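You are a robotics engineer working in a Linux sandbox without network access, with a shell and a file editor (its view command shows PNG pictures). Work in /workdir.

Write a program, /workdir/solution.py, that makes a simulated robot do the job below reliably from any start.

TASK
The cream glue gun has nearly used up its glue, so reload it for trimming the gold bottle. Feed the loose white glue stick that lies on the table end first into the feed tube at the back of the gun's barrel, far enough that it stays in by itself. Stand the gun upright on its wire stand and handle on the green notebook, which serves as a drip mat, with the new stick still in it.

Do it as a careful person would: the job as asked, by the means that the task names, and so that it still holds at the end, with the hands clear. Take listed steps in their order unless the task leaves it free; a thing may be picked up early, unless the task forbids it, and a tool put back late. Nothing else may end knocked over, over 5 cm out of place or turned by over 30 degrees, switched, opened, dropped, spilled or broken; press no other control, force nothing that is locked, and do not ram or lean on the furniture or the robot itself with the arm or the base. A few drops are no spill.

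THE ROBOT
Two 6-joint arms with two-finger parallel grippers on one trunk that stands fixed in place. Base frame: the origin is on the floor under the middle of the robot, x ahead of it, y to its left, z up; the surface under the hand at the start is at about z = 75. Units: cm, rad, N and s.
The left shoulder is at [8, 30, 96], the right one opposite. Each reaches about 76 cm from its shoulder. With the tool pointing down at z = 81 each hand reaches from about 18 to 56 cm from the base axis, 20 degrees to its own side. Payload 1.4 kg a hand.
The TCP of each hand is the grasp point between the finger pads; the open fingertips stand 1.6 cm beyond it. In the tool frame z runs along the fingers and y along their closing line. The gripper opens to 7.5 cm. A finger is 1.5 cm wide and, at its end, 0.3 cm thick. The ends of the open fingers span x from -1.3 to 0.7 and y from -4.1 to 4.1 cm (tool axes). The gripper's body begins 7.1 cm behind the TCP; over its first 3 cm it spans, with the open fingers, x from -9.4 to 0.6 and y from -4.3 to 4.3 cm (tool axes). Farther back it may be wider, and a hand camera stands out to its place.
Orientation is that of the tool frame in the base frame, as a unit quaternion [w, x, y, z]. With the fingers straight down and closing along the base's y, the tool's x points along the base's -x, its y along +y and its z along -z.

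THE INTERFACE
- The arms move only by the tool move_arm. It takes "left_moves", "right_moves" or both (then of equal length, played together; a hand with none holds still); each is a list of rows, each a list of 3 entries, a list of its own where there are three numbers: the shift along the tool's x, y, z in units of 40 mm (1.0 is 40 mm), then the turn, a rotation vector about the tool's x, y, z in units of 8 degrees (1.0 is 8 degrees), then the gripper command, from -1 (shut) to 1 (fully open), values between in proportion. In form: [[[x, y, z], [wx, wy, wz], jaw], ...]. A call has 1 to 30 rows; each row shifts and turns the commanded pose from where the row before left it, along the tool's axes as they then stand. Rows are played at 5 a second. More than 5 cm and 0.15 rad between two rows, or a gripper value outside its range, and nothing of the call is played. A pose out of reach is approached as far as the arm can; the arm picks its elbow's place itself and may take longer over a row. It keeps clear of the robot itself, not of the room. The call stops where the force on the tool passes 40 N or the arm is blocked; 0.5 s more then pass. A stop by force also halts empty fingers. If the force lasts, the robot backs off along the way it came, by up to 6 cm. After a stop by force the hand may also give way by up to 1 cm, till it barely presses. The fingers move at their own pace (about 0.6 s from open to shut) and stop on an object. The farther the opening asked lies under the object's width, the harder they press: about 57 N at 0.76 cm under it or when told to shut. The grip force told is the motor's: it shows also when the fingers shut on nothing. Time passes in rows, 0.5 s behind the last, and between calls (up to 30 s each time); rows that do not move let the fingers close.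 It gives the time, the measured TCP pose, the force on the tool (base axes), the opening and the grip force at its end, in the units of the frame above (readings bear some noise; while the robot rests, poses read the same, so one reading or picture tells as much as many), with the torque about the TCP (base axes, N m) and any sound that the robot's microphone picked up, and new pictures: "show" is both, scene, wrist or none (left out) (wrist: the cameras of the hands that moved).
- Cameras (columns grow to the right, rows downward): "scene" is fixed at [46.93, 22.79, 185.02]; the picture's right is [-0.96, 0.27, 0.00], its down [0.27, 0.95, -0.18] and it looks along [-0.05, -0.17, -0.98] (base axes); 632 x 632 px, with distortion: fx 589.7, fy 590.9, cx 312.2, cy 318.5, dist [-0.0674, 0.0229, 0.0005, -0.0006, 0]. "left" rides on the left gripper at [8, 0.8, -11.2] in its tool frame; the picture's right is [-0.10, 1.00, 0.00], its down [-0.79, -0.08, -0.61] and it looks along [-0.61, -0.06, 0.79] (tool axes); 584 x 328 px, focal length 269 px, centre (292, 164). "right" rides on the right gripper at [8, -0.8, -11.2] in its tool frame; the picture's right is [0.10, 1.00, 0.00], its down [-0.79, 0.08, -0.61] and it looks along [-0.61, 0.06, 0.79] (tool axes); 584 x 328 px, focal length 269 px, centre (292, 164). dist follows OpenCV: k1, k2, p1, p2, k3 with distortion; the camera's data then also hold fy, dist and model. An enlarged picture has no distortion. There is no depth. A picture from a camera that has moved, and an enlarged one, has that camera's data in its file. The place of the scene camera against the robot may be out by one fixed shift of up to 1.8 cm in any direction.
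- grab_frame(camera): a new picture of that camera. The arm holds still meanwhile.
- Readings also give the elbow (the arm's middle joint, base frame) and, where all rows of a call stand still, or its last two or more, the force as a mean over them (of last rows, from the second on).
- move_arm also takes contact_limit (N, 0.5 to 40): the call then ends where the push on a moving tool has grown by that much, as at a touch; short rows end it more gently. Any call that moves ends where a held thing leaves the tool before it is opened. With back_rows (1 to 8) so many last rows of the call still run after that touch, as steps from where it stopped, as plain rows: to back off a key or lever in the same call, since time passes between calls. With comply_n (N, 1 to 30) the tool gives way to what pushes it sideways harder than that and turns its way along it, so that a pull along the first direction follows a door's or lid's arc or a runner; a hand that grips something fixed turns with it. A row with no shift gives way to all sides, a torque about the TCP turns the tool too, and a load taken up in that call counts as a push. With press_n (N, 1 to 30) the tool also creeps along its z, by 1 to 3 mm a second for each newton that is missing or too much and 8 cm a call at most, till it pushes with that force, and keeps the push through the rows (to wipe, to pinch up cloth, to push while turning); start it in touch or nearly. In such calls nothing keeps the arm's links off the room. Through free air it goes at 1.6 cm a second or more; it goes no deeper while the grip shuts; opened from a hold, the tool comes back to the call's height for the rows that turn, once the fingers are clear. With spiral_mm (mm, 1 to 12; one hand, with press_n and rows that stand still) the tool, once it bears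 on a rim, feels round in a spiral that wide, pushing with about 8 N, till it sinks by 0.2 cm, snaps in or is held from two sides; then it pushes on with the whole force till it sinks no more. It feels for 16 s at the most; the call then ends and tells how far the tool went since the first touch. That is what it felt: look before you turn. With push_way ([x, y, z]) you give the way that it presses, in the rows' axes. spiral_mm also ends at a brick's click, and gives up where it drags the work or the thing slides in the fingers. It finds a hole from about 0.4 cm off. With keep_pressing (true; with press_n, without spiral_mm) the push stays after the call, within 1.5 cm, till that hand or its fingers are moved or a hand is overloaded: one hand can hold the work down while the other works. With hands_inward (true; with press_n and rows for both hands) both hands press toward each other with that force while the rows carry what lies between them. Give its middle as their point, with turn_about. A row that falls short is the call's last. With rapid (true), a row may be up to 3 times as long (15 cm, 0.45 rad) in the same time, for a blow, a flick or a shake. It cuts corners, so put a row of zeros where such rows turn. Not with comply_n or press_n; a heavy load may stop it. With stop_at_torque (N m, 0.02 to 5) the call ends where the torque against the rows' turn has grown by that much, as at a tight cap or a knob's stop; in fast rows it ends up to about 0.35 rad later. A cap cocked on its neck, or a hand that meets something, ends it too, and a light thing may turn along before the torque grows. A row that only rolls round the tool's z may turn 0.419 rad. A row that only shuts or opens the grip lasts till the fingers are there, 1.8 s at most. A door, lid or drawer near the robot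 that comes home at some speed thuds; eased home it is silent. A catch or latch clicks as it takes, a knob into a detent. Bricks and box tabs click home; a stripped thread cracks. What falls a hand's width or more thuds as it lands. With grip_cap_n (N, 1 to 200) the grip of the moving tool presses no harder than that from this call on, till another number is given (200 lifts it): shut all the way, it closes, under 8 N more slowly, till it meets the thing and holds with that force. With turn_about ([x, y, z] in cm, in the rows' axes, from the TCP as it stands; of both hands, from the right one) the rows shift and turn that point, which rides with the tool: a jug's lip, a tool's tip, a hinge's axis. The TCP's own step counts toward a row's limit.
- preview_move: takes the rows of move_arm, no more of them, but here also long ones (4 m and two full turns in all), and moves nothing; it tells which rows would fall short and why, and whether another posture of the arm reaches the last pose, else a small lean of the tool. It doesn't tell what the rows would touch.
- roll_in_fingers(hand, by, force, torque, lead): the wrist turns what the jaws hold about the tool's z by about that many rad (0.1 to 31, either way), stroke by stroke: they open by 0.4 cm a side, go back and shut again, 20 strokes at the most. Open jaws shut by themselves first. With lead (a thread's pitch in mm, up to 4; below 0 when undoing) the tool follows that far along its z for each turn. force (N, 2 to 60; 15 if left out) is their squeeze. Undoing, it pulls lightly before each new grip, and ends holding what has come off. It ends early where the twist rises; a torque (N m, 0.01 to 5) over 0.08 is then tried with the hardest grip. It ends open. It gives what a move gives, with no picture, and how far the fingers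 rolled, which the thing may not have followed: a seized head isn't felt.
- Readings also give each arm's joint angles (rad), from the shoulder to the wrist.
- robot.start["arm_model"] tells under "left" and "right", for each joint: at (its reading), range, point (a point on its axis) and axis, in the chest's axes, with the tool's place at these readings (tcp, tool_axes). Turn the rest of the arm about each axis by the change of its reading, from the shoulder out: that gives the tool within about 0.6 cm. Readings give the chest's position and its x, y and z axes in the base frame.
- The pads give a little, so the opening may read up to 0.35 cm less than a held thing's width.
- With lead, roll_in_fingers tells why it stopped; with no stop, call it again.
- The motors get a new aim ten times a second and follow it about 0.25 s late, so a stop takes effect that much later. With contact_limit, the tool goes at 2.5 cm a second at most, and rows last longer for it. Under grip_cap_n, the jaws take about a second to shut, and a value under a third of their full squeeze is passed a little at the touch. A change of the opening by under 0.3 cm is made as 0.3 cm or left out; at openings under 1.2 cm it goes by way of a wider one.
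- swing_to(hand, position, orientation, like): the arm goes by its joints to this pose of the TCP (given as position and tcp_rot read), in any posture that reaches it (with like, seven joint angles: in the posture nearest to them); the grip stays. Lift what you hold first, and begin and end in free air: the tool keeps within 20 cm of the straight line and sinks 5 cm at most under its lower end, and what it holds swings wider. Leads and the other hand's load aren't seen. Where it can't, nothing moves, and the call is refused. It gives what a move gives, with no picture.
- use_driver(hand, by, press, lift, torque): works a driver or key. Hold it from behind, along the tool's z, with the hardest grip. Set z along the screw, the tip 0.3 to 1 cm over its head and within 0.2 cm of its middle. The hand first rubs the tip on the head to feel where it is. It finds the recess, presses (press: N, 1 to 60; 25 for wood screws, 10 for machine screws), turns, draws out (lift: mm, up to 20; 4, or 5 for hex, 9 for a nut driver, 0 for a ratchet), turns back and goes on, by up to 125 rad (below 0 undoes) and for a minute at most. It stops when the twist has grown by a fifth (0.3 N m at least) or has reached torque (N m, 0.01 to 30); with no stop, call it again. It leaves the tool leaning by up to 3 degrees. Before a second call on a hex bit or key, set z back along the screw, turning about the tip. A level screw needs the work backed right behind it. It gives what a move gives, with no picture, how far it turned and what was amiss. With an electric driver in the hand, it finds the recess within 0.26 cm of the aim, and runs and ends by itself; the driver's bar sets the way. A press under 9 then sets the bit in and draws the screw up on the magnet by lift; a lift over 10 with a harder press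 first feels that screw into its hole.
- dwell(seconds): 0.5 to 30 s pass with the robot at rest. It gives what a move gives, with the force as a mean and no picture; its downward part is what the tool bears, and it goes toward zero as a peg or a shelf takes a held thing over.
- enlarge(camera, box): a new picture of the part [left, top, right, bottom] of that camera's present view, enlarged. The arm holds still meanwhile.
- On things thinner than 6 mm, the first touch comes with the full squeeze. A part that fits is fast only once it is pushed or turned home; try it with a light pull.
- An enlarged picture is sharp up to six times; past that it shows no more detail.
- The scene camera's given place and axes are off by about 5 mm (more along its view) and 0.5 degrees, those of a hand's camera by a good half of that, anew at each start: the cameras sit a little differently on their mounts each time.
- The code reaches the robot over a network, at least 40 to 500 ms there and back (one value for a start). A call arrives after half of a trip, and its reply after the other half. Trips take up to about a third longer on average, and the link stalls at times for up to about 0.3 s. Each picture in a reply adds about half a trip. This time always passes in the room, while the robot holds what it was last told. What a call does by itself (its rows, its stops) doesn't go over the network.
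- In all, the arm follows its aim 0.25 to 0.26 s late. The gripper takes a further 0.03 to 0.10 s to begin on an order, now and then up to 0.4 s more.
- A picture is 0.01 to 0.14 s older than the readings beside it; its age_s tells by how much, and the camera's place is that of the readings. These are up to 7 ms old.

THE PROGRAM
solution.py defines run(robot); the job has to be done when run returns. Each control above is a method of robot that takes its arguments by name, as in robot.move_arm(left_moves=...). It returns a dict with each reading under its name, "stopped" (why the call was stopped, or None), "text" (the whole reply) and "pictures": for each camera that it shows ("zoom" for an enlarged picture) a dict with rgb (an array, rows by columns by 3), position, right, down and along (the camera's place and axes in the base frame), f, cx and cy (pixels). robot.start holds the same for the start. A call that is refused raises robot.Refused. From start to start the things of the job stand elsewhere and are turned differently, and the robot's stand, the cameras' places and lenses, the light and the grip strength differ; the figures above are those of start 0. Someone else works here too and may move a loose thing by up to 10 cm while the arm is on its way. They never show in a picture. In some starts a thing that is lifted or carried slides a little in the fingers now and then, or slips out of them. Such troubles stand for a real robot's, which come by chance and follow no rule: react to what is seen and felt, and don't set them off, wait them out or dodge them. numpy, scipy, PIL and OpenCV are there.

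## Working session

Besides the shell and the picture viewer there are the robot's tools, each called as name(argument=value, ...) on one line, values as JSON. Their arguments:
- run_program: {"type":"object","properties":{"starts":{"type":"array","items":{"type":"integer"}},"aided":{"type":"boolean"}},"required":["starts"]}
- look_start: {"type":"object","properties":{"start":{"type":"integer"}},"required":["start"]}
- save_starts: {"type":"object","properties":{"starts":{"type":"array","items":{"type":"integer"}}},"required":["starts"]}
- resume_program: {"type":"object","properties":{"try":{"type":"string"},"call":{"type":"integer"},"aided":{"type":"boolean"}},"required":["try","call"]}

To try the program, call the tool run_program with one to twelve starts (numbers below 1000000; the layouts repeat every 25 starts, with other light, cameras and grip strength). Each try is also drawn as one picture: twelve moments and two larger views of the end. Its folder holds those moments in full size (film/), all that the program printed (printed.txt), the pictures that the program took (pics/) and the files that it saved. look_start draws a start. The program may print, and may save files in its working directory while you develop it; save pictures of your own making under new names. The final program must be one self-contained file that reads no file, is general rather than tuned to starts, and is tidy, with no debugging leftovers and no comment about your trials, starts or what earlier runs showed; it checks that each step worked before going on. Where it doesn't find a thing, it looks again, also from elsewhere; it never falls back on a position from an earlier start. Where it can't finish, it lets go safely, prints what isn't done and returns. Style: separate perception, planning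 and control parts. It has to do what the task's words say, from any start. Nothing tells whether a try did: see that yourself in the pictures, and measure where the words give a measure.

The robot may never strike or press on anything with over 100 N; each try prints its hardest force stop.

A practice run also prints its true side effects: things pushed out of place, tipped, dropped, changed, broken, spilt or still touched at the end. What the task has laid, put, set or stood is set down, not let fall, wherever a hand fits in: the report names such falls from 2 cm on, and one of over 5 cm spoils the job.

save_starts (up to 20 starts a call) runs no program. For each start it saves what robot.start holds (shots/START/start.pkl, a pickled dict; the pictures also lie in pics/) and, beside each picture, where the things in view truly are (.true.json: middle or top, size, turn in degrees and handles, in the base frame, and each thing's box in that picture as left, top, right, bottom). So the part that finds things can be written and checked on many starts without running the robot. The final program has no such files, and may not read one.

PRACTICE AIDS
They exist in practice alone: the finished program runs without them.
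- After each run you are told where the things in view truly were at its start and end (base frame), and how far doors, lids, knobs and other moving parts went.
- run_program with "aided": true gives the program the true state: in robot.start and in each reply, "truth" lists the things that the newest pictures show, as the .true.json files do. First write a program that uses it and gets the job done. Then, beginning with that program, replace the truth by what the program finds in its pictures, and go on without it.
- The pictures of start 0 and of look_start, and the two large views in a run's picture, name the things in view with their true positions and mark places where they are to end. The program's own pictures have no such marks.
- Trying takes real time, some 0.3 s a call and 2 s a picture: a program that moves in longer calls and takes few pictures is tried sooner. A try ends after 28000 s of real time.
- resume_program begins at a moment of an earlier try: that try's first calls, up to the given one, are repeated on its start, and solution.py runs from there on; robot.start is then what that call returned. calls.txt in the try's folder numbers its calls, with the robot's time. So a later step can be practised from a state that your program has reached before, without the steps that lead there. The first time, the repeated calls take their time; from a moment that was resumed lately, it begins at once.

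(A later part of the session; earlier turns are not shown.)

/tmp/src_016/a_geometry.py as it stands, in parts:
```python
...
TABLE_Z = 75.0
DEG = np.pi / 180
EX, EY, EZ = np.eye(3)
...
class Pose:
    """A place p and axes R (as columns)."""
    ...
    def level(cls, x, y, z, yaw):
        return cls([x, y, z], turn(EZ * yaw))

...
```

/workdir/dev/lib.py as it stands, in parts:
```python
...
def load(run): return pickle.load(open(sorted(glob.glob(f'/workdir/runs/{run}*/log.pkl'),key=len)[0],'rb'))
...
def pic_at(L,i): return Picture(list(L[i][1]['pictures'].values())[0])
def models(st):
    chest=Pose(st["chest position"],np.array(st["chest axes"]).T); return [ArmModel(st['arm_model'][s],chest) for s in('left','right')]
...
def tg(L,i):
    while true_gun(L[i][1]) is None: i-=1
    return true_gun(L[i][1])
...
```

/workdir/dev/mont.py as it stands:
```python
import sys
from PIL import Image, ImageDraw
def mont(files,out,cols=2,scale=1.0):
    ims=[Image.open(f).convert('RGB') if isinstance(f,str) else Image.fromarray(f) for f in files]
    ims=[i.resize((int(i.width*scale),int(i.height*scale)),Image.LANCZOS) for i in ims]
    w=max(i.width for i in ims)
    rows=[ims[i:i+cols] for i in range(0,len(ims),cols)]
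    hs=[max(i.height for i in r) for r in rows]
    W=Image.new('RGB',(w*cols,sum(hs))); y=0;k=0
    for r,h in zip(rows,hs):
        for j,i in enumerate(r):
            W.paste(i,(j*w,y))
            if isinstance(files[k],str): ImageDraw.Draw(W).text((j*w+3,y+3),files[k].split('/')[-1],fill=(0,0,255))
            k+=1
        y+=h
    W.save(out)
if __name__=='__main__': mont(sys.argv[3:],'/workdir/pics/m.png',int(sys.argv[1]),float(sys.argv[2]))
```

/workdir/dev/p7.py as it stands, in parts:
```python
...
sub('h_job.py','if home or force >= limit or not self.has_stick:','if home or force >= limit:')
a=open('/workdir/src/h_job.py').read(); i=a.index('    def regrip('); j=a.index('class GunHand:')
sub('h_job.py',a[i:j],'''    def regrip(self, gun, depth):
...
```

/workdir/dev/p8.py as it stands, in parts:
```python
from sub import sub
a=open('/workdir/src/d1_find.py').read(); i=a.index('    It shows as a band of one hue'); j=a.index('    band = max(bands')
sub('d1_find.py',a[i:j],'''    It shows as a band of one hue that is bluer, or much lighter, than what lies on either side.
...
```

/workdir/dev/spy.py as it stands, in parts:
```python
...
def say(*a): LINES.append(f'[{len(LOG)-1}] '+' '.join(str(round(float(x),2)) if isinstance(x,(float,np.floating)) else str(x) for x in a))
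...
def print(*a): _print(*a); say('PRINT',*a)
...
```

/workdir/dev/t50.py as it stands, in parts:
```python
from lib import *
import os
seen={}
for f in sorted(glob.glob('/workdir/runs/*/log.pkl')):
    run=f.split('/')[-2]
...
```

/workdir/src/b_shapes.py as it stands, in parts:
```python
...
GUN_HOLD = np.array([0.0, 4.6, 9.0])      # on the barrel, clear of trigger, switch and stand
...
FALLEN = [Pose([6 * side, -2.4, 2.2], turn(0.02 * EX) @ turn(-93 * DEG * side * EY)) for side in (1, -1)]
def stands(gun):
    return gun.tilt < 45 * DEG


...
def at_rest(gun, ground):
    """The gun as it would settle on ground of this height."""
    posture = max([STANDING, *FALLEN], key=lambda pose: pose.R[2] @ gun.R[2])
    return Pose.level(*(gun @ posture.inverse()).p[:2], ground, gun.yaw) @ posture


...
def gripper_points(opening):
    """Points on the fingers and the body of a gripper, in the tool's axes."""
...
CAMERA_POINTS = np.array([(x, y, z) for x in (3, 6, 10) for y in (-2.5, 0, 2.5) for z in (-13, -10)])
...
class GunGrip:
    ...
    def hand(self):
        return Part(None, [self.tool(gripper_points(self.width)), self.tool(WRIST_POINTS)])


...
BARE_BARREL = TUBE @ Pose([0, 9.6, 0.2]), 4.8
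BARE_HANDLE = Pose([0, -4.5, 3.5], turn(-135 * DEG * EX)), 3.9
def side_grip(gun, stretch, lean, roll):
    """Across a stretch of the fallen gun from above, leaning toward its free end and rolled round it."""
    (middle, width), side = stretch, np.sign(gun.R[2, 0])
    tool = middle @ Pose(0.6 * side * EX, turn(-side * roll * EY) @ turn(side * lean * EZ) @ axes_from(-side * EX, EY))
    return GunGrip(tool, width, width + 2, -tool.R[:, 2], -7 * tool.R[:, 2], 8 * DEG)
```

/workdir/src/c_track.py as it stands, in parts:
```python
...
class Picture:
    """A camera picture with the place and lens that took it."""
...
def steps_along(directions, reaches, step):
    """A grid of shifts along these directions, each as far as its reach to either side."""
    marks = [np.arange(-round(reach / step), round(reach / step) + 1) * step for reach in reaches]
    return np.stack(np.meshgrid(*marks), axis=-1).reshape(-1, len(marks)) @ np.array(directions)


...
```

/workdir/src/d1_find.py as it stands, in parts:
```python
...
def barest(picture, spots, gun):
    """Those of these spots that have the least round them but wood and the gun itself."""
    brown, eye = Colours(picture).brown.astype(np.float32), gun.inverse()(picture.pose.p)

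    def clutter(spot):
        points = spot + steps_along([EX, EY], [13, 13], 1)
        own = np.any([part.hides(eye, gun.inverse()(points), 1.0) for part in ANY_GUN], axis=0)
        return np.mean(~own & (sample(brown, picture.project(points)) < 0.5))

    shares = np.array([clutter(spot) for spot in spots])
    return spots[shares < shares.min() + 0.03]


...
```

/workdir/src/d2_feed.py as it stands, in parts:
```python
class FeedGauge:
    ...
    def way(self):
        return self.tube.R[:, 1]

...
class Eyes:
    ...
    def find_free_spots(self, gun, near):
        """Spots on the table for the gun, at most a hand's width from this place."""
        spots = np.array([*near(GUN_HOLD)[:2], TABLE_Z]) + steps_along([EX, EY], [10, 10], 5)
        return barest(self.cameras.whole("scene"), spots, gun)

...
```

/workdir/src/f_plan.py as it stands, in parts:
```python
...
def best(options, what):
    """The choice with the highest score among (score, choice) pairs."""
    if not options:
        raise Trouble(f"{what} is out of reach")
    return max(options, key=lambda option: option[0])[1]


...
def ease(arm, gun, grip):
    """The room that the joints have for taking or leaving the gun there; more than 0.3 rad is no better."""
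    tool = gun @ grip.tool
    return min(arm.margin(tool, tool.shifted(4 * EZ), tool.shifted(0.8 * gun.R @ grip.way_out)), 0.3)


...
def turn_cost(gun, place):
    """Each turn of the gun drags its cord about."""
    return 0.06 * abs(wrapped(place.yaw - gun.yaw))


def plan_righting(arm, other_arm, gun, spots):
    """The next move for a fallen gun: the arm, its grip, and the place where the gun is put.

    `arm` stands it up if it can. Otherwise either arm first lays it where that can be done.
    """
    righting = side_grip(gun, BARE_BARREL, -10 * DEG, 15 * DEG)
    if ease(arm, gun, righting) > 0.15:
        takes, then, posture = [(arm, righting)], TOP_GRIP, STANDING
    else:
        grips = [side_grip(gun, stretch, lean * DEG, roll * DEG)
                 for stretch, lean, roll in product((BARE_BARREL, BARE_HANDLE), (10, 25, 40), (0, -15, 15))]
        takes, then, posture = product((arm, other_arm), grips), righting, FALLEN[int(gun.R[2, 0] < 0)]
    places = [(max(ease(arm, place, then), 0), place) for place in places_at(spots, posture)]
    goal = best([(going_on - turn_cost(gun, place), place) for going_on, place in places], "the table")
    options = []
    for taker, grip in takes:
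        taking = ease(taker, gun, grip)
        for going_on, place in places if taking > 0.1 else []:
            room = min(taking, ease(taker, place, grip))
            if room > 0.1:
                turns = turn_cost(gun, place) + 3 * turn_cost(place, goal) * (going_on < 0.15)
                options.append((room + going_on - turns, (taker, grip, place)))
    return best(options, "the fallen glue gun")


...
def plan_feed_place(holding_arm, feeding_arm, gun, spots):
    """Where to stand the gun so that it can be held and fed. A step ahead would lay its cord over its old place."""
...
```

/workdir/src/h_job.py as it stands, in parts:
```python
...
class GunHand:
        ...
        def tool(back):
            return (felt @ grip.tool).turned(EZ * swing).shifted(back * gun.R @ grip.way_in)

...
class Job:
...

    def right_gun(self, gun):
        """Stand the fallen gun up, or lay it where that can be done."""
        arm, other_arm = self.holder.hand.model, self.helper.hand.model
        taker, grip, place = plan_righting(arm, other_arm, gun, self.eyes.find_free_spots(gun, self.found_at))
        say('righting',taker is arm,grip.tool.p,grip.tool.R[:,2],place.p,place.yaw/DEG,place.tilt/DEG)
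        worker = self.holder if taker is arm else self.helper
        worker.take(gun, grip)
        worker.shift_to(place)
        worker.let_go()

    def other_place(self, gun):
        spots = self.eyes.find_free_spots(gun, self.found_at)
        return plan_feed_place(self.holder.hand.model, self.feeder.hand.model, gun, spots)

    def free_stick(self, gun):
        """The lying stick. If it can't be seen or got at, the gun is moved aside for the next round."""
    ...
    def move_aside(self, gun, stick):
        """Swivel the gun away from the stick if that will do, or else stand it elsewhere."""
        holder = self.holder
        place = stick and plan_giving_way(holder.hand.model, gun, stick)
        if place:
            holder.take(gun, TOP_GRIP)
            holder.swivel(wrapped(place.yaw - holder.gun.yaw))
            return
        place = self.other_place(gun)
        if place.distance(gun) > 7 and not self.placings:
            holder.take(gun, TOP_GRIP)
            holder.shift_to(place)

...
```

```bash
cd /workdir/dev; export OMP_NUM_THREADS=1; cat > t52.py <<'E'
from lib import *
L=load('049'); l,r=models(L[0][1])
print('shoulders',l.points[0],r.points[0])
print([ (i,n) for i,(n,x) in enumerate(L[:36]) if 'grab' in n])
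pic=pic_at(L,33)
g=tg(L,33); g=at_rest(g,75)
print(g.p,g.yaw/DEG,g.R[2,0], g(GUN_HOLD))
for name,near in (('fallen',g),('first',Pose.level(57,-9.6,75,0))):
    spots=np.array([*near(GUN_HOLD)[:2], TABLE_Z]) + steps_along([EX, EY], [10, 10], 5)
    sp=barest(pic,spots,g); print(name,sp)
    gg=g
    for _ in range(4):
        t=time.time()
        a,grip,gg=plan_righting(l,r,gg,sp)
        print('  ','L' if a is l else 'R',gg.p,gg.yaw/DEG,gg.tilt/DEG,round(ease(a,gg,grip),2),round(time.time()-t,1))
        if stands(gg): break
for side in (0,1):
    f=Pose.level(50,0,75,0)@FALLEN[side]
    grip=side_grip(f,BARE_BARREL,-10*DEG,15*DEG)
    print('side',side,f.R[2,0],'top toward',f.R[:,2])
    for y in (-20,-15,-10,-5,0,5):
        print(y,' | '.join(' '.join(f'{ease(l,Pose.level(x,y,75,yaw*DEG)@FALLEN[side],grip):5.2f}' for yaw in(-60,-30,0,30,60)) for x in (42,47,52,57,62)))
E
python3 t52.py
```

```text
shoulders [ 6.   29.99 91.92] [  6.   -30.01  91.92]
[(1, 'grab_frame:scene'), (2, 'grab_frame:left'), (3, 'grab_frame:right'), (4, 'grab_frame:scene'), (9, 'grab_frame:scene'), (14, 'grab_frame:scene'), (18, 'grab_frame:left'), (22, 'grab_frame:left'), (26, 'grab_frame:left'), (31, 'grab_frame:right'), (33, 'grab_frame:scene')]
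[59.05 -9.52 77.2 ] -10.58364926670673 -0.9984298155050644 [68.73 -6.64 76.82]
fallen [[ 58.73 -11.64  75.  ]]
   R [ 52.4  -12.96  77.2 ] -10.000000000000004 92.99939947126964 0.3 0.2
   R [ 52.4  -12.96  77.2 ] -10.000000000000004 92.99939947126964 0.3 0.4
   R [ 52.4  -12.96  77.2 ] -10.000000000000004 92.99939947126964 0.3 0.3
   R [ 52.4  -12.96  77.2 ] -10.000000000000004 92.99939947126964 0.3 0.3
first [[ 47. -15.  75.]
 [ 47. -10.  75.]
 [ 47.  -5.  75.]
 [ 47.   0.  75.]]
   R [ 47.2  -11.46  77.2 ] 70.0 92.99939947126964 0.3 0.7
   L [47.82 -2.26 75.  ] 20.0 0.0 0.3 0.3
side 0 0.9984298155050644 top toward [-1.    0.   -0.05]
-20 -0.18  0.30 -0.25 -0.25 -0.25 | -0.25 -0.25 -0.25 -0.25 -0.25 | -0.31 -0.25 -0.25 -0.25 -0.25 | -0.36 -0.25 -0.25 -0.25 -0.25 | -0.41 -0.25 -0.25 -0.25 -0.25
-15 -0.24  0.30  0.30 -0.25 -0.25 | -0.31  0.28  0.06 -0.25 -0.25 | -0.37  0.04 -0.25 -0.25 -0.25 | -0.42 -0.25 -0.25 -0.25 -0.25 | -0.47 -0.25 -0.25 -0.25 -0.25
-10 -0.31  0.29  0.30  0.19 -0.25 | -0.38  0.21  0.30 -0.25 -0.25 | -0.44  0.15  0.24 -0.25 -0.25 | -0.49 -0.07 -0.25 -0.25 -0.25 | -0.53 -0.25 -0.25 -0.25 -0.25
-5 -0.40  0.21  0.30  0.30 -0.25 | -0.46  0.14  0.30  0.30 -0.25 | -0.52  0.07  0.30 -0.20 -0.25 | -0.57  0.02  0.23 -0.25 -0.25 | -0.61 -0.25 -0.25 -0.25 -0.25
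0 -0.50  0.12  0.30  0.30  0.18 | -0.56  0.05  0.30  0.30 -0.25 | -0.61 -0.01  0.30  0.30 -0.25 | -0.65 -0.06  0.30 -0.16 -0.25 | -0.68 -0.10  0.02 -0.25 -0.25
5 -0.62  0.02  0.30  0.30  0.30 | -0.67 -0.05  0.30  0.30  0.27 | -0.71 -0.10  0.30  0.30 -0.12 | -0.74 -0.15  0.30  0.30 -0.25 | -0.77 -0.18  0.30 -0.25 -0.25
side 1 -0.9984298155050644 top toward [ 1.    0.   -0.05]
-20 -0.27 -0.27 -0.25 -0.25 -0.25 | -0.26 -0.27 -0.25 -0.25 -0.25 | -0.25 -0.26 -0.25 -0.25 -0.25 | -0.25 -0.26 -0.25 -0.25 -0.25 | -0.25 -0.26 -0.25 -0.25 -0.25
-15 -0.27 -0.28 -0.25 -0.25 -0.25 | -0.26 -0.27 -0.25 -0.25 -0.25 | -0.25 -0.27 -0.25 -0.25 -0.25 | -0.25 -0.27 -0.25 -0.25 -0.25 | -0.25 -0.26 -0.25 -0.25 -0.25
-10 -0.28 -0.29 -0.25 -0.25  0.30 | -0.26 -0.28 -0.25 -0.25 -0.25 | -0.25 -0.28 -0.25 -0.25 -0.25 | -0.25 -0.27 -0.25 -0.25 -0.25 | -0.25 -0.27 -0.25 -0.25 -0.25
-5 -0.28 -0.30 -0.26 -0.25  0.30 | -0.26 -0.29 -0.26 -0.25  0.10 | -0.25 -0.28 -0.26 -0.25 -0.25 | -0.25 -0.27 -0.25 -0.25 -0.25 | -0.25 -0.27 -0.25 -0.25 -0.25
0 -0.28 -0.30 -0.28 -0.06  0.30 | -0.26 -0.30 -0.27 -0.25  0.27 | -0.25 -0.29 -0.27 -0.25 -0.25 | -0.25 -0.28 -0.27 -0.25 -0.25 | -0.25 -0.27 -0.26 -0.25 -0.25
5 -0.28 -0.31 -0.30  0.08  0.30 | -0.26 -0.30 -0.29 -0.25  0.30 | -0.25 -0.29 -0.28 -0.25 -0.25 | -0.25 -0.28 -0.28 -0.25 -0.25 | -0.25 -0.27 -0.27 -0.25 -0.25
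```

```bash
cd /workdir; export OMP_NUM_THREADS=1; python3 - <<'E'
def sub(f,a,b):
    s=open(f).read(); assert s.count(a)==1,(f,a,s.count(a)); open(f,'w').write(s.replace(a,b))
sub('src/d1_find.py','''    """Those of these spots that have the least round them but wood and the gun itself."""''',
'''    """Ever wider choices of these spots; the first has those with the least round them but wood and the gun."""''')
sub('src/d1_find.py','''    return spots[shares < shares.min() + 0.03]''','''    return [spots[shares < shares.min() + more] for more in (0.03, 0.07, 0.12, 0.2)]''')
sub('src/d2_feed.py','''        """Spots on the table for the gun, at most a hand's width from this place."""''',
'''        """Choices of spots on the table for the gun, at most a hand's width from this place."""''')
sub('src/f_plan.py','''    `arm` stands it up if it can. Otherwise either arm first lays it where that can be done.
''','''    `arm` stands it up if it can. Otherwise either arm first lays it where that can be done,
    or at least turns it a good part of the way.
''')
sub('src/f_plan.py','''    goal = best([(going_on - turn_cost(gun, place), place) for going_on, place in places], "the table")
    options = []
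''','''    goal = best([(going_on - turn_cost(gun, place), place) for going_on, place in places if going_on > 0.15],
                "a place for righting the gun")
    places = [(going_on, place) for going_on, place in places
              if stands(place) or going_on > 0.15 or turn_cost(place, goal) < turn_cost(gun, goal) - 0.02]
    options = []
''')
sub('src/h_job.py','''    def right_gun(self, gun):
        """Stand the fallen gun up, or lay it where that can be done."""
        arm, other_arm = self.holder.hand.model, self.helper.hand.model
        taker, grip, place = plan_righting(arm, other_arm, gun, self.eyes.find_free_spots(gun, self.found_at))
        say('righting',taker is arm,grip.tool.p,grip.tool.R[:,2],place.p,place.yaw/DEG,place.tilt/DEG)
        worker = self.holder if taker is arm else self.helper
''','''    def on_bare_table(self, plan, gun):
        """What this plan for moving the gun gives with the barest spots that it can use."""
        arms = self.holder.hand.model, self.helper.hand.model
        *choices, widest = self.eyes.find_free_spots(gun, self.found_at)
        for spots in choices:
            with suppress(Trouble):
                return plan(*arms, gun, spots)
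        return plan(*arms, gun, widest)

    def right_gun(self, gun):
        """Stand the fallen gun up, or lay it where that can be done."""
        taker, grip, place = self.on_bare_table(plan_righting, gun)
        worker = self.holder if taker is self.holder.hand.model else self.helper
        say('righting',worker.hand.side,grip.tool.p,grip.tool.R[:,2],place.p,place.yaw/DEG,place.tilt/DEG)
''')
sub('src/h_job.py','''    def other_place(self, gun):
        spots = self.eyes.find_free_spots(gun, self.found_at)
        return plan_feed_place(self.holder.hand.model, self.feeder.hand.model, gun, spots)

''','')
s=open('src/h_job.py').read().replace('self.other_place(gun)','self.on_bare_table(plan_feed_place, gun)'); open('src/h_job.py','w').write(s)
E
ls shots | head -30 | tr '\n' ' '; ls shots/213; python3 - <<'E'
import pickle,json,glob
s=pickle.load(open('/workdir/shots/213/start.pkl','rb')); print(s.keys())
print(glob.glob('/workdir/shots/213/pics/*'))
t=json.load(open(glob.glob('/workdir/shots/213/pics/*scene*.true.json')[0])); print(str(t)[:800])
E
```

```text
0 1 10 100 101 102 103 104 105 106 107 108 109 11 110 111 112 12 125 126 127 128 129 130 131 132 133 134 135 136 pics
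start.pkl
dict_keys(['stopped', 'text', 'time_s', 'left_position', 'left_tcp_rot', 'left_wrist_force', 'left_wrist_torque', 'left_finger_gap', 'left_grip_force', 'left_joint angles', 'left_elbow', 'right_position', 'right_tcp_rot', 'right_wrist_force', 'right_wrist_torque', 'right_finger_gap', 'right_grip_force', 'right_joint angles', 'right_elbow', 'chest position', 'chest axes', 'pictures', 'arm_model'])
['/workdir/shots/213/pics/000_scene.png', '/workdir/shots/213/pics/000_left.json', '/workdir/shots/213/pics/000_left.png', '/workdir/shots/213/pics/000_scene.json', '/workdir/shots/213/pics/000_scene.true.json', '/workdir/shots/213/pics/000_right.true.json', '/workdir/shots/213/pics/000_right.png', '/workdir/shots/213/pics/000_left.true.json', '/workdir/shots/213/pics/000_right.json']
{'time_s': 0.0, 'things': [{'name': 'glue stick', 'centre': [50.0, -22.0, 75.5], 'size': [1.1, 1.1, 10.0], 'yaw': 0.0, 'tilt': 90, 'foot_top_z': [74.9, 76.2], 'box': [453, 364, 512, 385]}, {'name': 'glue gun feed tube', 'top': [57.0, -1.2, 84.9], 'size': [1.3, 1.3], 'yaw': 0.0}, {'name': 'glue gun', 'centre': [57.0, -2.3, 81.4], 'size': [24.0, 3.6, 12.8], 'yaw': -90.0, 'tilt': 0, 'foot_top_z': [75.0, 87.8], 'handles': [[57.0, -8.4, 79.2]], 'box': [315, 270, 446, 328]}, {'name': 'notebook', 'centre': [44.7, 28.7, 75.6], 'size': [15.5, 21.0, 1.3], 'yaw': 160.0, 'tilt': 0, 'foot_top_z': [75.0, 76.3], 'box': [119, 281, 264, 394]}, {'name': 'wooden gift tag', 'centre': [64.5, -34.0, 75.1], 'size': [9.0, 4.8, 0.3], 'yaw': -78.0, 'tilt': 0, 'foot_top_z': [75.0, 75.3], 'box': [534, 305, 577, 332]}
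```

```bash
cd /workdir/dev; export OMP_NUM_THREADS=1; cat > t53.py <<'E'
from lib import *
rng=np.random.default_rng(int(sys.argv[1]))
def planned(plan,l,r,g,choices):
    for k,sp in enumerate(choices):
        try: return k,plan(l,r,g,sp)
        except Trouble: pass
    return None,None
for n in range(225+int(sys.argv[1]),250,2):
    s=pickle.load(open(f'/workdir/shots/{n}/start.pkl','rb')); l,r=models(s)
    T={t['name']:t for t in json.load(open(f'/workdir/shots/{n}/pics/000_scene.true.json'))['things']}
    if 'glue gun' not in T: print(n,'no gun'); continue
    c=T['glue gun']['centre']; g0=Pose.level(c[0],c[1]-2.33,75,0)
    spots=np.array([*g0(GUN_HOLD)[:2], TABLE_Z]) + steps_along([EX, EY], [10, 10], 5)
    ch=barest(Picture(s['pictures']['scene']),spots,g0)
    out=f'{n%25} {c[:2]} {[len(x) for x in ch]}'
    for side in (0,1,1):
        g=Pose.level(c[0]+(7 if side else -7)+rng.uniform(-2,2),c[1]+rng.uniform(-2,2),75,rng.uniform(-25,25)*DEG)@FALLEN[side]
        out+=f' || s{side} {g.yaw/DEG:.0f}:'
        for _ in range(5):
            k,p=planned(plan_righting,l,r,g,ch)
            if p is None: out+=' FAIL'; break
            a,grip,g=p
            m=g([0,2.4,6]) 
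            out+=f" {'L' if a is l else 'R'}{k} {m[0]-c[0]:.0f},{m[1]-c[1]:.0f}/{g.yaw/DEG:.0f}"
            if stands(g): out+=' up'; break
        else: out+=' LOOP'
    print(out,flush=True)
E
python3 t53.py 0 > /tmp/a0 & python3 t53.py 1 > /tmp/a1; wait; cat /tmp/a0 /tmp/a1 | sort -n
```

```text
Traceback (most recent call last):
  File "/workdir/dev/t53.py", line 9, in <module>
    s=pickle.load(open(f'/workdir/shots/{n}/start.pkl','rb')); l,r=models(s)
                  ~~~~^^^^^^^^^^^^^^^^^^^^^^^^^^^^^^^^^^^^^^
FileNotFoundError: [Errno 2] No such file or directory: '/workdir/shots/225/start.pkl'
Traceback (most recent call last):
  File "/workdir/dev/t53.py", line 9, in <module>
    s=pickle.load(open(f'/workdir/shots/{n}/start.pkl','rb')); l,r=models(s)
                  ~~~~^^^^^^^^^^^^^^^^^^^^^^^^^^^^^^^^^^^^^^
FileNotFoundError: [Errno 2] No such file or directory: '/workdir/shots/226/start.pkl'
```

```bash
cd /workdir/dev; export OMP_NUM_THREADS=1; python3 - <<'E'
s=open('t53.py').read()
s=s.replace("for n in range(225+int(sys.argv[1]),250,2):","import os\nby={int(d)%25:int(d) for d in os.listdir('/workdir/shots') if d.isdigit() and os.path.exists(f'/workdir/shots/{d}/start.pkl')}\nfor n in [by[k] for k in range(int(sys.argv[1]),25,2)]:")
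open('t53.py','w').write(s)
E
python3 t53.py 0 > /tmp/a0 & python3 t53.py 1 > /tmp/a1; wait; cat /tmp/a0 /tmp/a1 | sort -n
```

```text
0 [57.0, -7.3] [4, 6, 8, 12] || s0 -23: L0 -10,-8/70 up || s1 21: L0 -10,2/70 L0 -10,7/20 up || s1 2: R0 -10,7/70 L0 -10,7/20 up
1 [52.0, -7.3] [5, 8, 10, 12] || s0 -18: L0 -10,-8/70 up || s1 -4: R0 -10,7/50 L0 -10,-3/10 up || s1 2: R0 -10,7/50 L0 -10,-3/10 up
2 [52.0, -7.3] [4, 5, 9, 12] || s0 -25: L0 -10,-8/70 up || s1 11: R0 -10,7/50 L0 -10,-3/10 up || s1 2: L0 -10,7/50 L0 -10,-3/10 up
3 [52.0, -7.3] [4, 8, 10, 13] || s0 2: L0 -10,-8/70 up || s1 -10: L0 -10,7/50 L0 -10,-3/10 up || s1 -5: R0 -10,7/50 L0 -10,-3/10 up
4 [62.0, -7.3] [5, 5, 9, 11] || s0 -24: L0 -10,-8/80 up || s1 7: R0 -10,2/60 L0 -10,7/80 L0 -10,12/30 up || s1 25: FAIL
5 [52.0, -7.3] [5, 8, 10, 13] || s0 13: L0 -10,-8/70 up || s1 24: L0 -10,7/50 L0 -10,-3/10 up || s1 2: R0 -10,7/50 L0 -10,-3/10 up
6 [62.0, -7.3] [5, 8, 10, 12] || s0 8: L0 -10,2/10 L0 -10,-8/80 up || s1 -18: R0 -10,2/60 L0 -10,7/80 L0 -10,12/30 up || s1 -9: R0 -10,2/60 L0 -10,7/80 L0 -10,12/30 up
7 [57.0, -7.3] [5, 5, 10, 12] || s0 23: L0 -10,2/20 L0 -10,-8/70 up || s1 6: R0 -10,12/60 L0 -10,7/20 up || s1 21: R0 -10,12/60 L0 -10,7/20 up
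8 [57.0, -7.3] [4, 4, 9, 11] || s0 22: L0 -10,-8/70 up || s1 -9: R0 -10,2/70 L0 -10,7/20 up || s1 -5: R0 -10,2/70 L0 -10,7/20 up
9 [62.0, -7.3] [5, 5, 10, 12] || s0 -2: L0 -10,-8/80 up || s1 18: R0 -10,-3/60 L0 -10,7/80 L0 -10,12/30 up || s1 17: FAIL
10 [57.0, -7.3] [5, 9, 10, 13] || s0 6: L0 -10,-8/70 up || s1 14: R0 -10,12/60 L0 -10,7/20 up || s1 -22: R0 -10,12/60 L0 -10,7/20 up
11 [57.0, -7.3] [5, 5, 10, 12] || s0 13: L0 -10,-8/70 up || s1 9: R0 -10,12/60 L0 -10,7/20 up || s1 15: R0 -10,12/60 L0 -10,7/20 up
12 [57.0, -7.3] [5, 5, 10, 12] || s0 -2: L0 -10,-8/70 up || s1 -22: R0 -10,12/60 L0 -10,7/20 up || s1 -20: R0 -10,12/60 L0 -10,7/20 up
13 [57.0, -2.3] [5, 8, 8, 13] || s0 18: L0 -10,-8/80 up || s1 -1: R0 -10,7/60 L0 -5,-3/20 up || s1 7: R0 -10,7/60 L0 -5,-3/20 up
14 [62.0, -7.3] [5, 5, 10, 12] || s0 9: L0 -10,2/10 L0 -10,-8/80 up || s1 -7: R0 -10,2/60 L0 -10,7/80 L0 -10,12/30 up || s1 21: FAIL
15 [62.0, -2.3] [5, 8, 10, 13] || s0 -11: L0 -10,-8/80 up || s1 15: FAIL || s1 -1: FAIL
16 [57.0, -2.3] [5, 5, 10, 12] || s0 -0: L0 -10,-8/80 up || s1 25: L0 -10,7/60 L0 -10,12/30 up || s1 13: R0 -10,7/60 L0 -10,12/30 up
17 [57.0, -2.3] [3, 4, 7, 11] || s0 4: L0 -10,-8/80 up || s1 21: L0 -10,-3/70 L0 -10,2/20 up || s1 8: R0 -10,2/70 L0 -10,2/20 up
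18 [62.0, -7.3] [5, 5, 10, 12] || s0 14: L0 -10,2/10 L0 -10,-8/80 up || s1 11: R0 -10,-3/60 L0 -10,7/80 L0 -10,12/30 up || s1 11: FAIL
19 [57.0, -2.3] [5, 5, 9, 12] || s0 -14: L0 -10,-8/80 up || s1 16: R0 -10,7/60 L0 -10,12/30 up || s1 -9: R0 -10,7/60 L0 -10,12/30 up
20 [57.0, -7.3] [5, 5, 10, 12] || s0 -24: L0 -10,-8/70 up || s1 23: R0 -10,12/60 L0 -10,7/20 up || s1 19: L0 -10,12/60 L0 -10,7/20 up
21 [57.0, -7.3] [5, 5, 9, 11] || s0 -5: L0 -10,-8/70 up || s1 -4: R0 -10,12/60 L0 -10,7/20 up || s1 -6: R0 -10,12/60 L0 -10,7/20 up
22 [57.0, -7.3] [3, 5, 8, 11] || s0 -13: L0 -10,-3/80 up || s1 -12: R0 -10,7/70 L0 -10,7/20 up || s1 22: R0 -10,7/70 L0 -10,7/20 up
23 [57.0, -2.3] [5, 8, 9, 13] || s0 -3: L0 -10,-8/80 up || s1 16: R0 -10,7/60 L0 -5,-3/20 up || s1 -15: R0 -10,7/60 L0 -5,-3/20 up
24 [62.0, -7.3] [5, 6, 10, 12] || s0 6: L0 -10,-8/80 up || s1 -24: R0 -10,2/60 L0 -10,7/80 L0 -10,12/30 up || s1 21: FAIL
```

```bash
cd /workdir/dev; export OMP_NUM_THREADS=1; cat > t54.py <<'E'
from lib import *
l,r=models(load('023')[0][1])
for y in (-7,-2):
  for x in (67,69,71,73):
    row=[]
    for yaw in (-25,-10,5,20):
        g=Pose.level(x,y,75,yaw*DEG)@FALLEN[1]
        def b(rolls,leans):
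            return max((ease(a,g,side_grip(g,s,le*DEG,ro*DEG)),n,k,le,ro) for a,n in((l,'L'),(r,'R')) for s,k in((BARE_BARREL,'B'),(BARE_HANDLE,'H')) for le in leans for ro in rolls)
        o=b((0,-15,15),(10,25,40)); w=b((0,-15,15,-30,30),(10,25,40))
        row.append(f'{o[0]:5.2f} {w[0]:5.2f} {w[1]}{w[2]} {w[3]} {w[4]:3d}')
    print(x,y,' | '.join(row))
g=Pose.level(69,-7,75,0)@FALLEN[1]
for s,k in((BARE_BARREL,'B'),(BARE_HANDLE,'H')):
  for le in (10,25,40):
    print(k,le,[round(float((g@side_grip(g,s,le*DEG,ro*DEG).tool)(np.vstack([gripper_points(s[1]+2),CAMERA_POINTS]))[:,2].min()-75),1) for ro in(-30,-22,-15,0,15,22,30)])
E
python3 t54.py; grep -h "righting" ../runs/*/log.txt | grep -v "^\[.*\] righting False \[-0.6 -4.5  3.5\] \[0.98" | head -30;  grep -l "righting" ../runs/*/log.txt
```

```text
67 -7  0.30  0.30 RH 40  30 |  0.30  0.30 RH 40  30 |  0.30  0.30 RH 40  30 |  0.14  0.30 RH 40  30
69 -7  0.30  0.30 RH 40  30 |  0.30  0.30 RH 40  30 |  0.30  0.30 RH 40  30 | -0.25  0.30 RH 40  30
71 -7  0.30  0.30 RH 40  30 |  0.30  0.30 RH 40  30 | -0.11  0.30 RH 40  30 | -0.25  0.22 RH 40  30
73 -7  0.07  0.14 RH 40  30 | -0.12  0.30 RH 40  30 | -0.25  0.22 RH 40  30 | -0.25 -0.25 RH 40  30
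67 -2  0.30  0.30 RH 40  30 |  0.30  0.30 RH 40  30 |  0.30  0.30 RH 40  30 | -0.21  0.30 RH 40  30
69 -2  0.30  0.30 RH 40  30 |  0.30  0.30 RH 40  30 |  0.11  0.30 RH 40  30 | -0.25  0.30 RH 40  30
71 -2  0.09  0.09 RH 40 -30 |  0.02  0.30 RH 40  30 | -0.25  0.28 RH 40  30 | -0.25 -0.05 RH 40  30
73 -2 -0.25 -0.25 RH 40  30 | -0.25 -0.12 RH 40  30 | -0.25 -0.25 RH 40  30 | -0.25 -0.25 RB 40  30
B 10 [-0.7, -0.3, 0.1, 0.8, -0.1, -0.5, -0.8]
B 25 [-0.7, -0.4, 0.0, 0.7, -0.2, -0.5, -0.9]
B 40 [-0.7, -0.3, 0.1, 0.8, -0.1, -0.5, -0.9]
H 10 [-0.7, -0.4, -0.1, 0.7, 0.2, -0.2, -0.5]
H 25 [-0.8, -0.5, -0.2, 0.6, 0.1, -0.2, -0.6]
H 40 [-0.7, -0.4, -0.1, 0.7, 0.2, -0.2, -0.5]
[6] righting True [0.6  8.33 7.19] [-0.95 -0.28 -0.13] [59.06 -0.6  77.2 ] 20.0 93.0
[31] righting True [0.6  8.33 7.19] [-0.95 -0.28 -0.13] [59.06 -0.6  77.2 ] 20.0 93.0
[57] righting True [0.6  8.33 7.19] [-0.95  0.02 -0.31] [ 54.96 -15.82  75.  ] 80.0 0.0
[33] righting False [-0.6 -4.5  3.5] [0.88 0.13 0.46] [ 40.81 -10.91  77.2 ] 50.0 93.0
[89] righting True [-0.6   8.33  7.19] [ 0.98 -0.15  0.09] [ 40.81 -10.91  77.2 ] 50.0 93.0
[114] righting True [-0.6   8.33  7.19] [ 0.98 -0.15  0.09] [ 40.81 -10.91  77.2 ] 50.0 93.0
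[131] righting True [-0.6   8.33  7.19] [ 0.98 -0.15  0.09] [ 40.81 -10.91  77.2 ] 50.0 93.0
[149] righting True [-0.6   8.33  7.19] [ 0.98 -0.15  0.09] [ 40.81 -10.91  77.2 ] 50.0 93.0
[168] righting True [-0.6   8.33  7.19] [ 0.98 -0.15  0.09] [ 40.81 -10.91  77.2 ] 50.0 93.0
[187] righting True [-0.6   8.33  7.19] [ 0.98 -0.15  0.09] [ 40.81 -10.91  77.2 ] 50.0 93.0
[206] righting True [-0.6   8.33  7.19] [ 0.98 -0.15  0.09] [ 40.81 -10.91  77.2 ] 50.0 93.0
[223] righting True [-0.6   8.33  7.19] [ 0.98 -0.15  0.09] [ 40.81 -10.91  77.2 ] 50.0 93.0
[241] righting True [-0.6   8.33  7.19] [ 0.98 -0.15  0.09] [ 40.81 -10.91  77.2 ] 50.0 93.0
[259] righting True [-0.6   8.33  7.19] [ 0.98 -0.15  0.09] [ 40.81 -10.91  77.2 ] 50.0 93.0
[303] righting True [-0.6   8.33  7.19] [ 0.95  0.02 -0.31] [44.03 -6.85 75.  ] 30.0 0.0
[328] righting True [-0.6   8.33  7.19] [ 0.95  0.02 -0.31] [44.03 -6.85 75.  ] 30.0 0.0
[94] righting False [-0.6 -4.5  3.5] [0.74 0.31 0.59] [ 46.07 -15.52  77.2 ] -10.0 93.0
[112] righting False [-0.6 -4.5  3.5] [0.74 0.31 0.59] [ 46.07 -15.52  77.2 ] -10.0 93.0
[130] righting False [-0.6 -4.5  3.5] [0.74 0.31 0.59] [ 46.07 -15.52  77.2 ] -10.0 93.0
[149] righting False [-0.6 -4.5  3.5] [0.74 0.31 0.59] [ 46.07 -15.52  77.2 ] -10.0 93.0
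[168] righting False [-0.6 -4.5  3.5] [0.74 0.31 0.59] [ 46.07 -15.52  77.2 ] -10.0 93.0
[187] righting False [-0.6 -4.5  3.5] [0.74 0.31 0.59] [ 46.07 -15.52  77.2 ] -10.0 93.0
[205] righting False [-0.6 -4.5  3.5] [0.74 0.31 0.59] [ 46.07 -15.52  77.2 ] -10.0 93.0
[223] righting False [-0.6 -4.5  3.5] [0.74 0.31 0.59] [ 46.07 -15.52  77.2 ] -10.0 93.0
[242] righting False [-0.6 -4.5  3.5] [0.74 0.31 0.59] [ 46.07 -15.52  77.2 ] -10.0 93.0
[261] righting False [-0.6 -4.5  3.5] [0.74 0.31 0.59] [ 46.07 -15.52  77.2 ] -10.0 93.0
[279] righting False [-0.6 -4.5  3.5] [0.74 0.31 0.59] [ 46.07 -15.52  77.2 ] -10.0 93.0
[297] righting False [-0.6 -4.5  3.5] [0.74 0.31 0.59] [ 46.07 -15.52  77.2 ] -10.0 93.0
[316] righting False [-0.6 -4.5  3.5] [0.74 0.31 0.59] [ 46.07 -15.52  77.2 ] -10.0 93.0
[334] righting False [-0.6 -4.5  3.5] [0.74 0.31 0.59] [ 46.07 -15.52  77.2 ] -10.0 93.0
../runs/017_start29/log.txt
../runs/018_start53/log.txt
../runs/018_start56/log.txt
../runs/021_start50/log.txt
../runs/021_start53/log.txt
../runs/025_start51/log.txt
../runs/028_start80/log.txt
../runs/041_start273/log.txt
../runs/046_start273/log.txt
../runs/048_start50/log.txt
../runs/049_start408/log.txt
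```

```bash
cd /workdir/dev; grep -c "righting" ../runs/*/log.txt | grep -v ":0"; for r in 021_start50 021_start53 025_start51 028_start80 041_start273 046_start273 048_start50; do echo == $r; grep -B1 -h "righting\|PRINT" ../runs/$r/log.txt | grep -v "^--" | cut -c1-170; done; cat faults.py plan1.py
```

```text
../runs/017_start29/log.txt:3
../runs/018_start53/log.txt:13
../runs/018_start56/log.txt:15
../runs/021_start50/log.txt:1
../runs/021_start53/log.txt:3
../runs/025_start51/log.txt:5
../runs/028_start80/log.txt:2
../runs/041_start273/log.txt:1
../runs/046_start273/log.txt:1
../runs/048_start50/log.txt:1
../runs/049_start408/log.txt:24
== 021_start50
[86] TEXT left hand out of reach, approached as far as the arm can: row 2 (row 2: the arm is stretched; short by 0.1 cm and 0.105 rad)
[88] PRINT Trouble: the glue gun has slipped out of the fingers.
[95] gun_at 0.53 0.79 [46.06 -4.53 76.92] 16.02 93.33 ([46.3, -4.1, 77.0], 15.0, 93)
[96] righting True [0.6  8.33 7.19] [-0.95  0.02 -0.31] [ 49.17 -16.18  75.  ] 70.0 0.0
[181] final 1.87 0.56
[181] PRINT Done: the stick is 4.1 cm deep in the gun, which stands on the notebook.
== 021_start53
[26] held_gun 0.66 [52.89 -7.05 81.4 ] -0.89 0.89 [0.88 0.08] ([52.0, -7.3, 81.4], 0.0, 0) ev 74.12
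[30] PRINT Trouble: the glue gun has slipped out of the fingers.
[37] gun_at 0.46 0.45 [63.53 -7.26 76.84] -17.62 92.72 ([62.7, -7.4, 76.9], -17.0, 92)
[38] righting False [-0.6 -4.5  3.5] [0.91 0.3  0.3 ] [ 40.8  -10.92  77.2 ] 50.0 93.0
[52] lifted 3.91 0.0 ([61.2, -8.5, 76.9], -19.0, 92)
[52] PRINT Trouble: the glue gun has slipped out of the fingers.
[60] gun_at 0.45 0.46 [62.03 -8.35 76.87] -19.89 92.79 ([61.2, -8.5, 76.9], -19.0, 92)
[61] righting False [-0.6 -4.5  3.5] [0.91 0.3  0.3 ] [ 40.8  -10.92  77.2 ] 50.0 93.0
[97] gun_at 0.54 0.82 [43.23 -4.22 76.79] 47.83 92.32 ([42.5, -4.5, 76.8], 48.0, 92)
[98] righting True [-0.6   8.33  7.19] [ 0.95  0.02 -0.31] [44.02 -6.86 75.  ] 30.0 0.0
[206] lifted 3.55 0.0 ([38.5, -4.9, 81.4], 31.0, 0)
[206] PRINT Trouble: the glue gun has slipped out of the fingers.
[258] final 1.95 0.97
[258] PRINT Done: the stick is 3.9 cm deep in the gun, which stands on the notebook.
== 025_start51
[92] held_gun 0.6 [ 40.9  -10.19  81.45] -0.0 0.45 [ 0.17 -0.41] ([42.3, -10.4, 81.5], 0.0, 1) ev 28.0
[92] PRINT Trouble: the glue stick is nowhere to be seen.
[125] rod 0.69 1.0 [0. 0.] [0.   0.37]
[125] PRINT Trouble: the glue stick is out of reach.
[128] gun_at 0.56 0.89 [41.33 -4.85 76.81] -11.36 92.53 ([42.7, -5.1, 76.8], -11.0, 92)
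[129] righting True [-0.6   8.33  7.19] [ 0.98 -0.15  0.09] [37.73 -5.55 77.2 ] 40.0 93.0
[165] gun_at 0.54 0.64 [40.92  0.12 76.81] 36.33 92.59 ([42.1, -0.2, 76.8], 37.0, 92)
[166] righting True [-0.6   8.33  7.19] [ 0.95  0.02 -0.31] [42.33  3.31 75.  ] 40.0 0.0
[178] lifted 4.85 0.0 ([39.4, 0.3, 76.8], 28.0, 92)
[178] PRINT Trouble: the glue gun has slipped out of the fingers.
[186] gun_at 0.54 0.71 [38.12  0.66 76.81] 27.59 92.58 ([39.4, 0.3, 76.8], 28.0, 92)
[187] righting True [-0.6   8.33  7.19] [ 0.95  0.02 -0.31] [41.99 -6.93 75.  ] 30.0 0.0
[224] gun_at 0.55 0.67 [37.63  1.17 76.81] 33.61 92.64 ([38.9, 0.8, 76.8], 34.0, 92)
[225] righting True [-0.6   8.33  7.19] [ 0.95  0.02 -0.31] [42.33  3.31 75.  ] 40.0 0.0
[239] lifted 4.85 0.0 ([39.8, 1.3, 76.8], 28.0, 92)
[239] PRINT Trouble: the glue gun has slipped out of the fingers.
[247] gun_at 0.53 0.72 [38.53  1.67 76.8 ] 27.79 92.46 ([39.8, 1.3, 76.8], 28.0, 92)
[248] righting True [-0.6   8.33  7.19] [ 0.95  0.02 -0.31] [41.99  3.07 75.  ] 30.0 0.0
[389] final 0.35 0.08
[389] PRINT Done: the stick is 4.0 cm deep in the gun, which stands on the notebook.
== 028_start80
[80] lifted 3.49 0.0 ([60.6, -6.7, 76.8], -13.0, 91)
[80] PRINT Trouble: the glue gun has slipped out of the fingers.
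[87] gun_at 0.48 0.59 [60.7  -7.53 76.93] -13.45 93.09 ([60.6, -6.7, 76.8], -13.0, 91)
[88] righting False [-0.6 -4.5  3.5] [0.91 0.3  0.3 ] [40.02 -6.86 77.2 ] 50.0 93.0
[124] gun_at 0.47 0.84 [42.13 -0.89 76.86] 47.06 92.66 ([42.2, -0.2, 76.8], 47.0, 92)
[125] righting True [-0.6   8.33  7.19] [ 0.95  0.02 -0.31] [ 42.46 -18.09  75.  ] 10.0 0.0
[211] final 2.34 -0.07
[211] PRINT Done: the stick is 3.8 cm deep in the gun, which stands on the notebook.
== 041_start273
[51] held_gun 0.67 [58.14 -1.68 81.43] 13.56 0.51 [0.29 0.42] ([57.8, -2.5, 81.4], 13.0, 0) ev 92.06
[51] PRINT Trouble: the gun's cord lies against the glue stick.
[143] lifted 3.52 0.0 ([55.5, -2.6, 81.4], 9.0, 0)
[143] PRINT Trouble: the glue gun has slipped out of the fingers.
[168] TEXT heard: thud
[168] PRINT Trouble: the glue gun has slipped out of the fingers.
[174] gun_at 0.54 0.62 [43.73 -0.28 76.92] 33.4 93.1 ([43.3, -1.0, 77.0], 33.0, 93)
[175] righting True [0.6  8.33 7.19] [-0.95  0.02 -0.31] [49.85 -9.7  75.  ] 80.0 0.0
[263] final 2.14 0.73
[263] PRINT Done: the stick is 3.8 cm deep in the gun, which stands on the notebook.
== 046_start273
[5] gun_at 0.54 0.6 [46.99  3.6  76.89] 14.45 92.97 ([46.6, 2.9, 77.0], 14.0, 93)
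[6] righting True [0.6  8.33 7.19] [-0.95  0.02 -0.31] [46.27 -5.27 75.  ] 80.0 0.0
[102] stick_at right 0.41 [87.92 26.6  75.19] 137.27
[104] PRINT Trouble: the glue stick is nowhere to be seen.
[166] stick_at right 0.47 [73.11 -6.94 75.58] 63.22
[168] PRINT Trouble: the glue stick is nowhere to be seen.
[230] stick_at right 0.48 [73.12 -7.01 75.66] 63.31
[232] PRINT Trouble: the glue stick is nowhere to be seen.
[294] stick_at right 0.47 [73.14 -6.92 75.58] 63.29
[296] PRINT Trouble: the glue stick is nowhere to be seen.
[358] stick_at right 0.3 [90.23 36.63 75.95] 142.65
[360] PRINT Trouble: the glue stick is nowhere to be seen.
[422] stick_at right 0.48 [73.03 -6.86 75.57] 63.32
[424] PRINT Trouble: the glue stick is nowhere to be seen.
[486] stick_at right 0.17 [ 79.29 -42.48  74.88] 46.57
[488] PRINT Trouble: the glue stick is nowhere to be seen.
[550] stick_at right 0.16 [ 80.04 -43.71  75.4 ] 45.76
[552] PRINT Trouble: the glue stick is nowhere to be seen.
[553] PRINT Not done: the stick is not in the gun, and the gun is not on the notebook.
== 048_start50
[5] gun_at 0.53 0.8 [46.06 -4.53 76.92] 16.02 93.33 ([46.3, -4.1, 77.0], 15.0, 93)
[6] righting True [0.6  8.33 7.19] [-0.95  0.02 -0.31] [ 45.2  -13.88  75.  ] 70.0 0.0
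[90] final 2.17 0.72
[90] PRINT Done: the stick is 3.9 cm deep in the gun, which stands on the notebook.

# ---- development only: inject faults to exercise the recovery ----
BOOKS=[(54.6,34.2),(55.2,37.8),(45.8,27.0),(47.3,25.0),(65.1,27.7),(42.1,24.2),(60.3,31.1),(47.5,31.4),(56.6,24.5),(58.6,32.6),(56,29),(58.3,33.6),(49,37.8)]
def once(cls,name,fn):
    old=getattr(cls,name)
    def new(self,*a,**k):
        setattr(cls,name,old); say('FAULT',name); return fn(self,old,*a,**k)
    setattr(cls,name,new)
def drop(hand): hand.set_opening(min(hand.gap+2.5,7.5)); hand.set_opening(0)
def f_mid(share,h):
    def fn(s,old,place):
        tool=s.tool_for(place); a=s.hand.aim
        s.hand.move(s.hand.model.in_reach(Pose([*a.p[:2],tool.p[2]+22],a.R)),2)
        s.hand.move(s.hand.model.in_reach(s.hand.aim.toward(tool.shifted(22*EZ),share)),2)
        s.hand.move(s.hand.aim.shifted((h-22)*EZ),2); drop(s.hand); s.check_hold()
    once(GunHand,'carry_to',fn)
def topple(s,way):
    s.hand.rise(8,2); s.hand.move(s.hand.aim.turned(s.gun.R[:,1]*way*0.45)); drop(s.hand); s.check_hold()
def f_topple(way): once(GunHand,'lift',lambda s,old:topple(s,way))
def f_topple_first(way): once(GunHand,'take',lambda s,old,*a:(old(s,*a),topple(s,way)))
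def f_stick_way():
    def fn(s,old,*a,**k): drop(s.hand); return old(s,*a,**k)
    once(FeedGauge,'measure',fn)
def f_stick_lift(): once(StickHand,'_line_up',lambda s,old,*a:(drop(s.hand),old(s,*a))[1])
def f_stick_mouth(): once(StickHand,'_line_up',lambda s,old,*a:(old(s,*a),drop(s.hand)))
def f_short(d):
    def fn(s,old,*a):
        s.FEED_DEPTH=d; old(s,*a); del s.FEED_DEPTH
    once(StickHand,'push',fn)
def f_book(*d):
    def fn(s,old):
        once(Eyes,'find_book',lambda e,o:o(e).shifted([*d,0])); return old(s)
    once(Job,'stand_gun',fn)
def f_gun(*d): once(Eyes,'find_gun',lambda e,o:o(e).shifted([*d,0]))
def f_slide(when,along,pitch):
    def fn(s,old,*a,**k):
        if when=='first': s.held=s.held@Pose(EY*along,turn(EX*pitch*DEG)); return old(s,*a,**k)
        old(s,*a); g=s.gauge; g.held=g.held@Pose(EY*along,turn(EX*pitch*DEG))
    once(FeedGauge,'measure',fn) if when=='first' else once(StickHand,'_line_up',fn)
def f_abort(d):
    def fn(s,old,*a):
        s.FEED_DEPTH=d; old(s,*a); del s.FEED_DEPTH; raise Trouble('injected')
    once(StickHand,'push',fn)
def run(robot):
    b=TRUTH['notebook']['centre']; k=int(np.argmin([np.hypot(b[0]-x,b[1]-y) for x,y in BOOKS]))
    _print('fault',PLAN[k]); exec(PLAN[k]); Job(robot).run()
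PLAN={0:'f_topple(1)',1:'f_topple(1)',2:'f_mid(1,9)',3:'f_topple_first(-1)',4:'f_abort(1.8)',5:'f_stick_way()',6:'f_topple(1)',7:'f_stick_mouth()',8:'f_short(2.5)',9:'f_topple(-1)',10:'f_topple(-1)',11:'f_stick_lift()',12:'f_stick_way()'}
```

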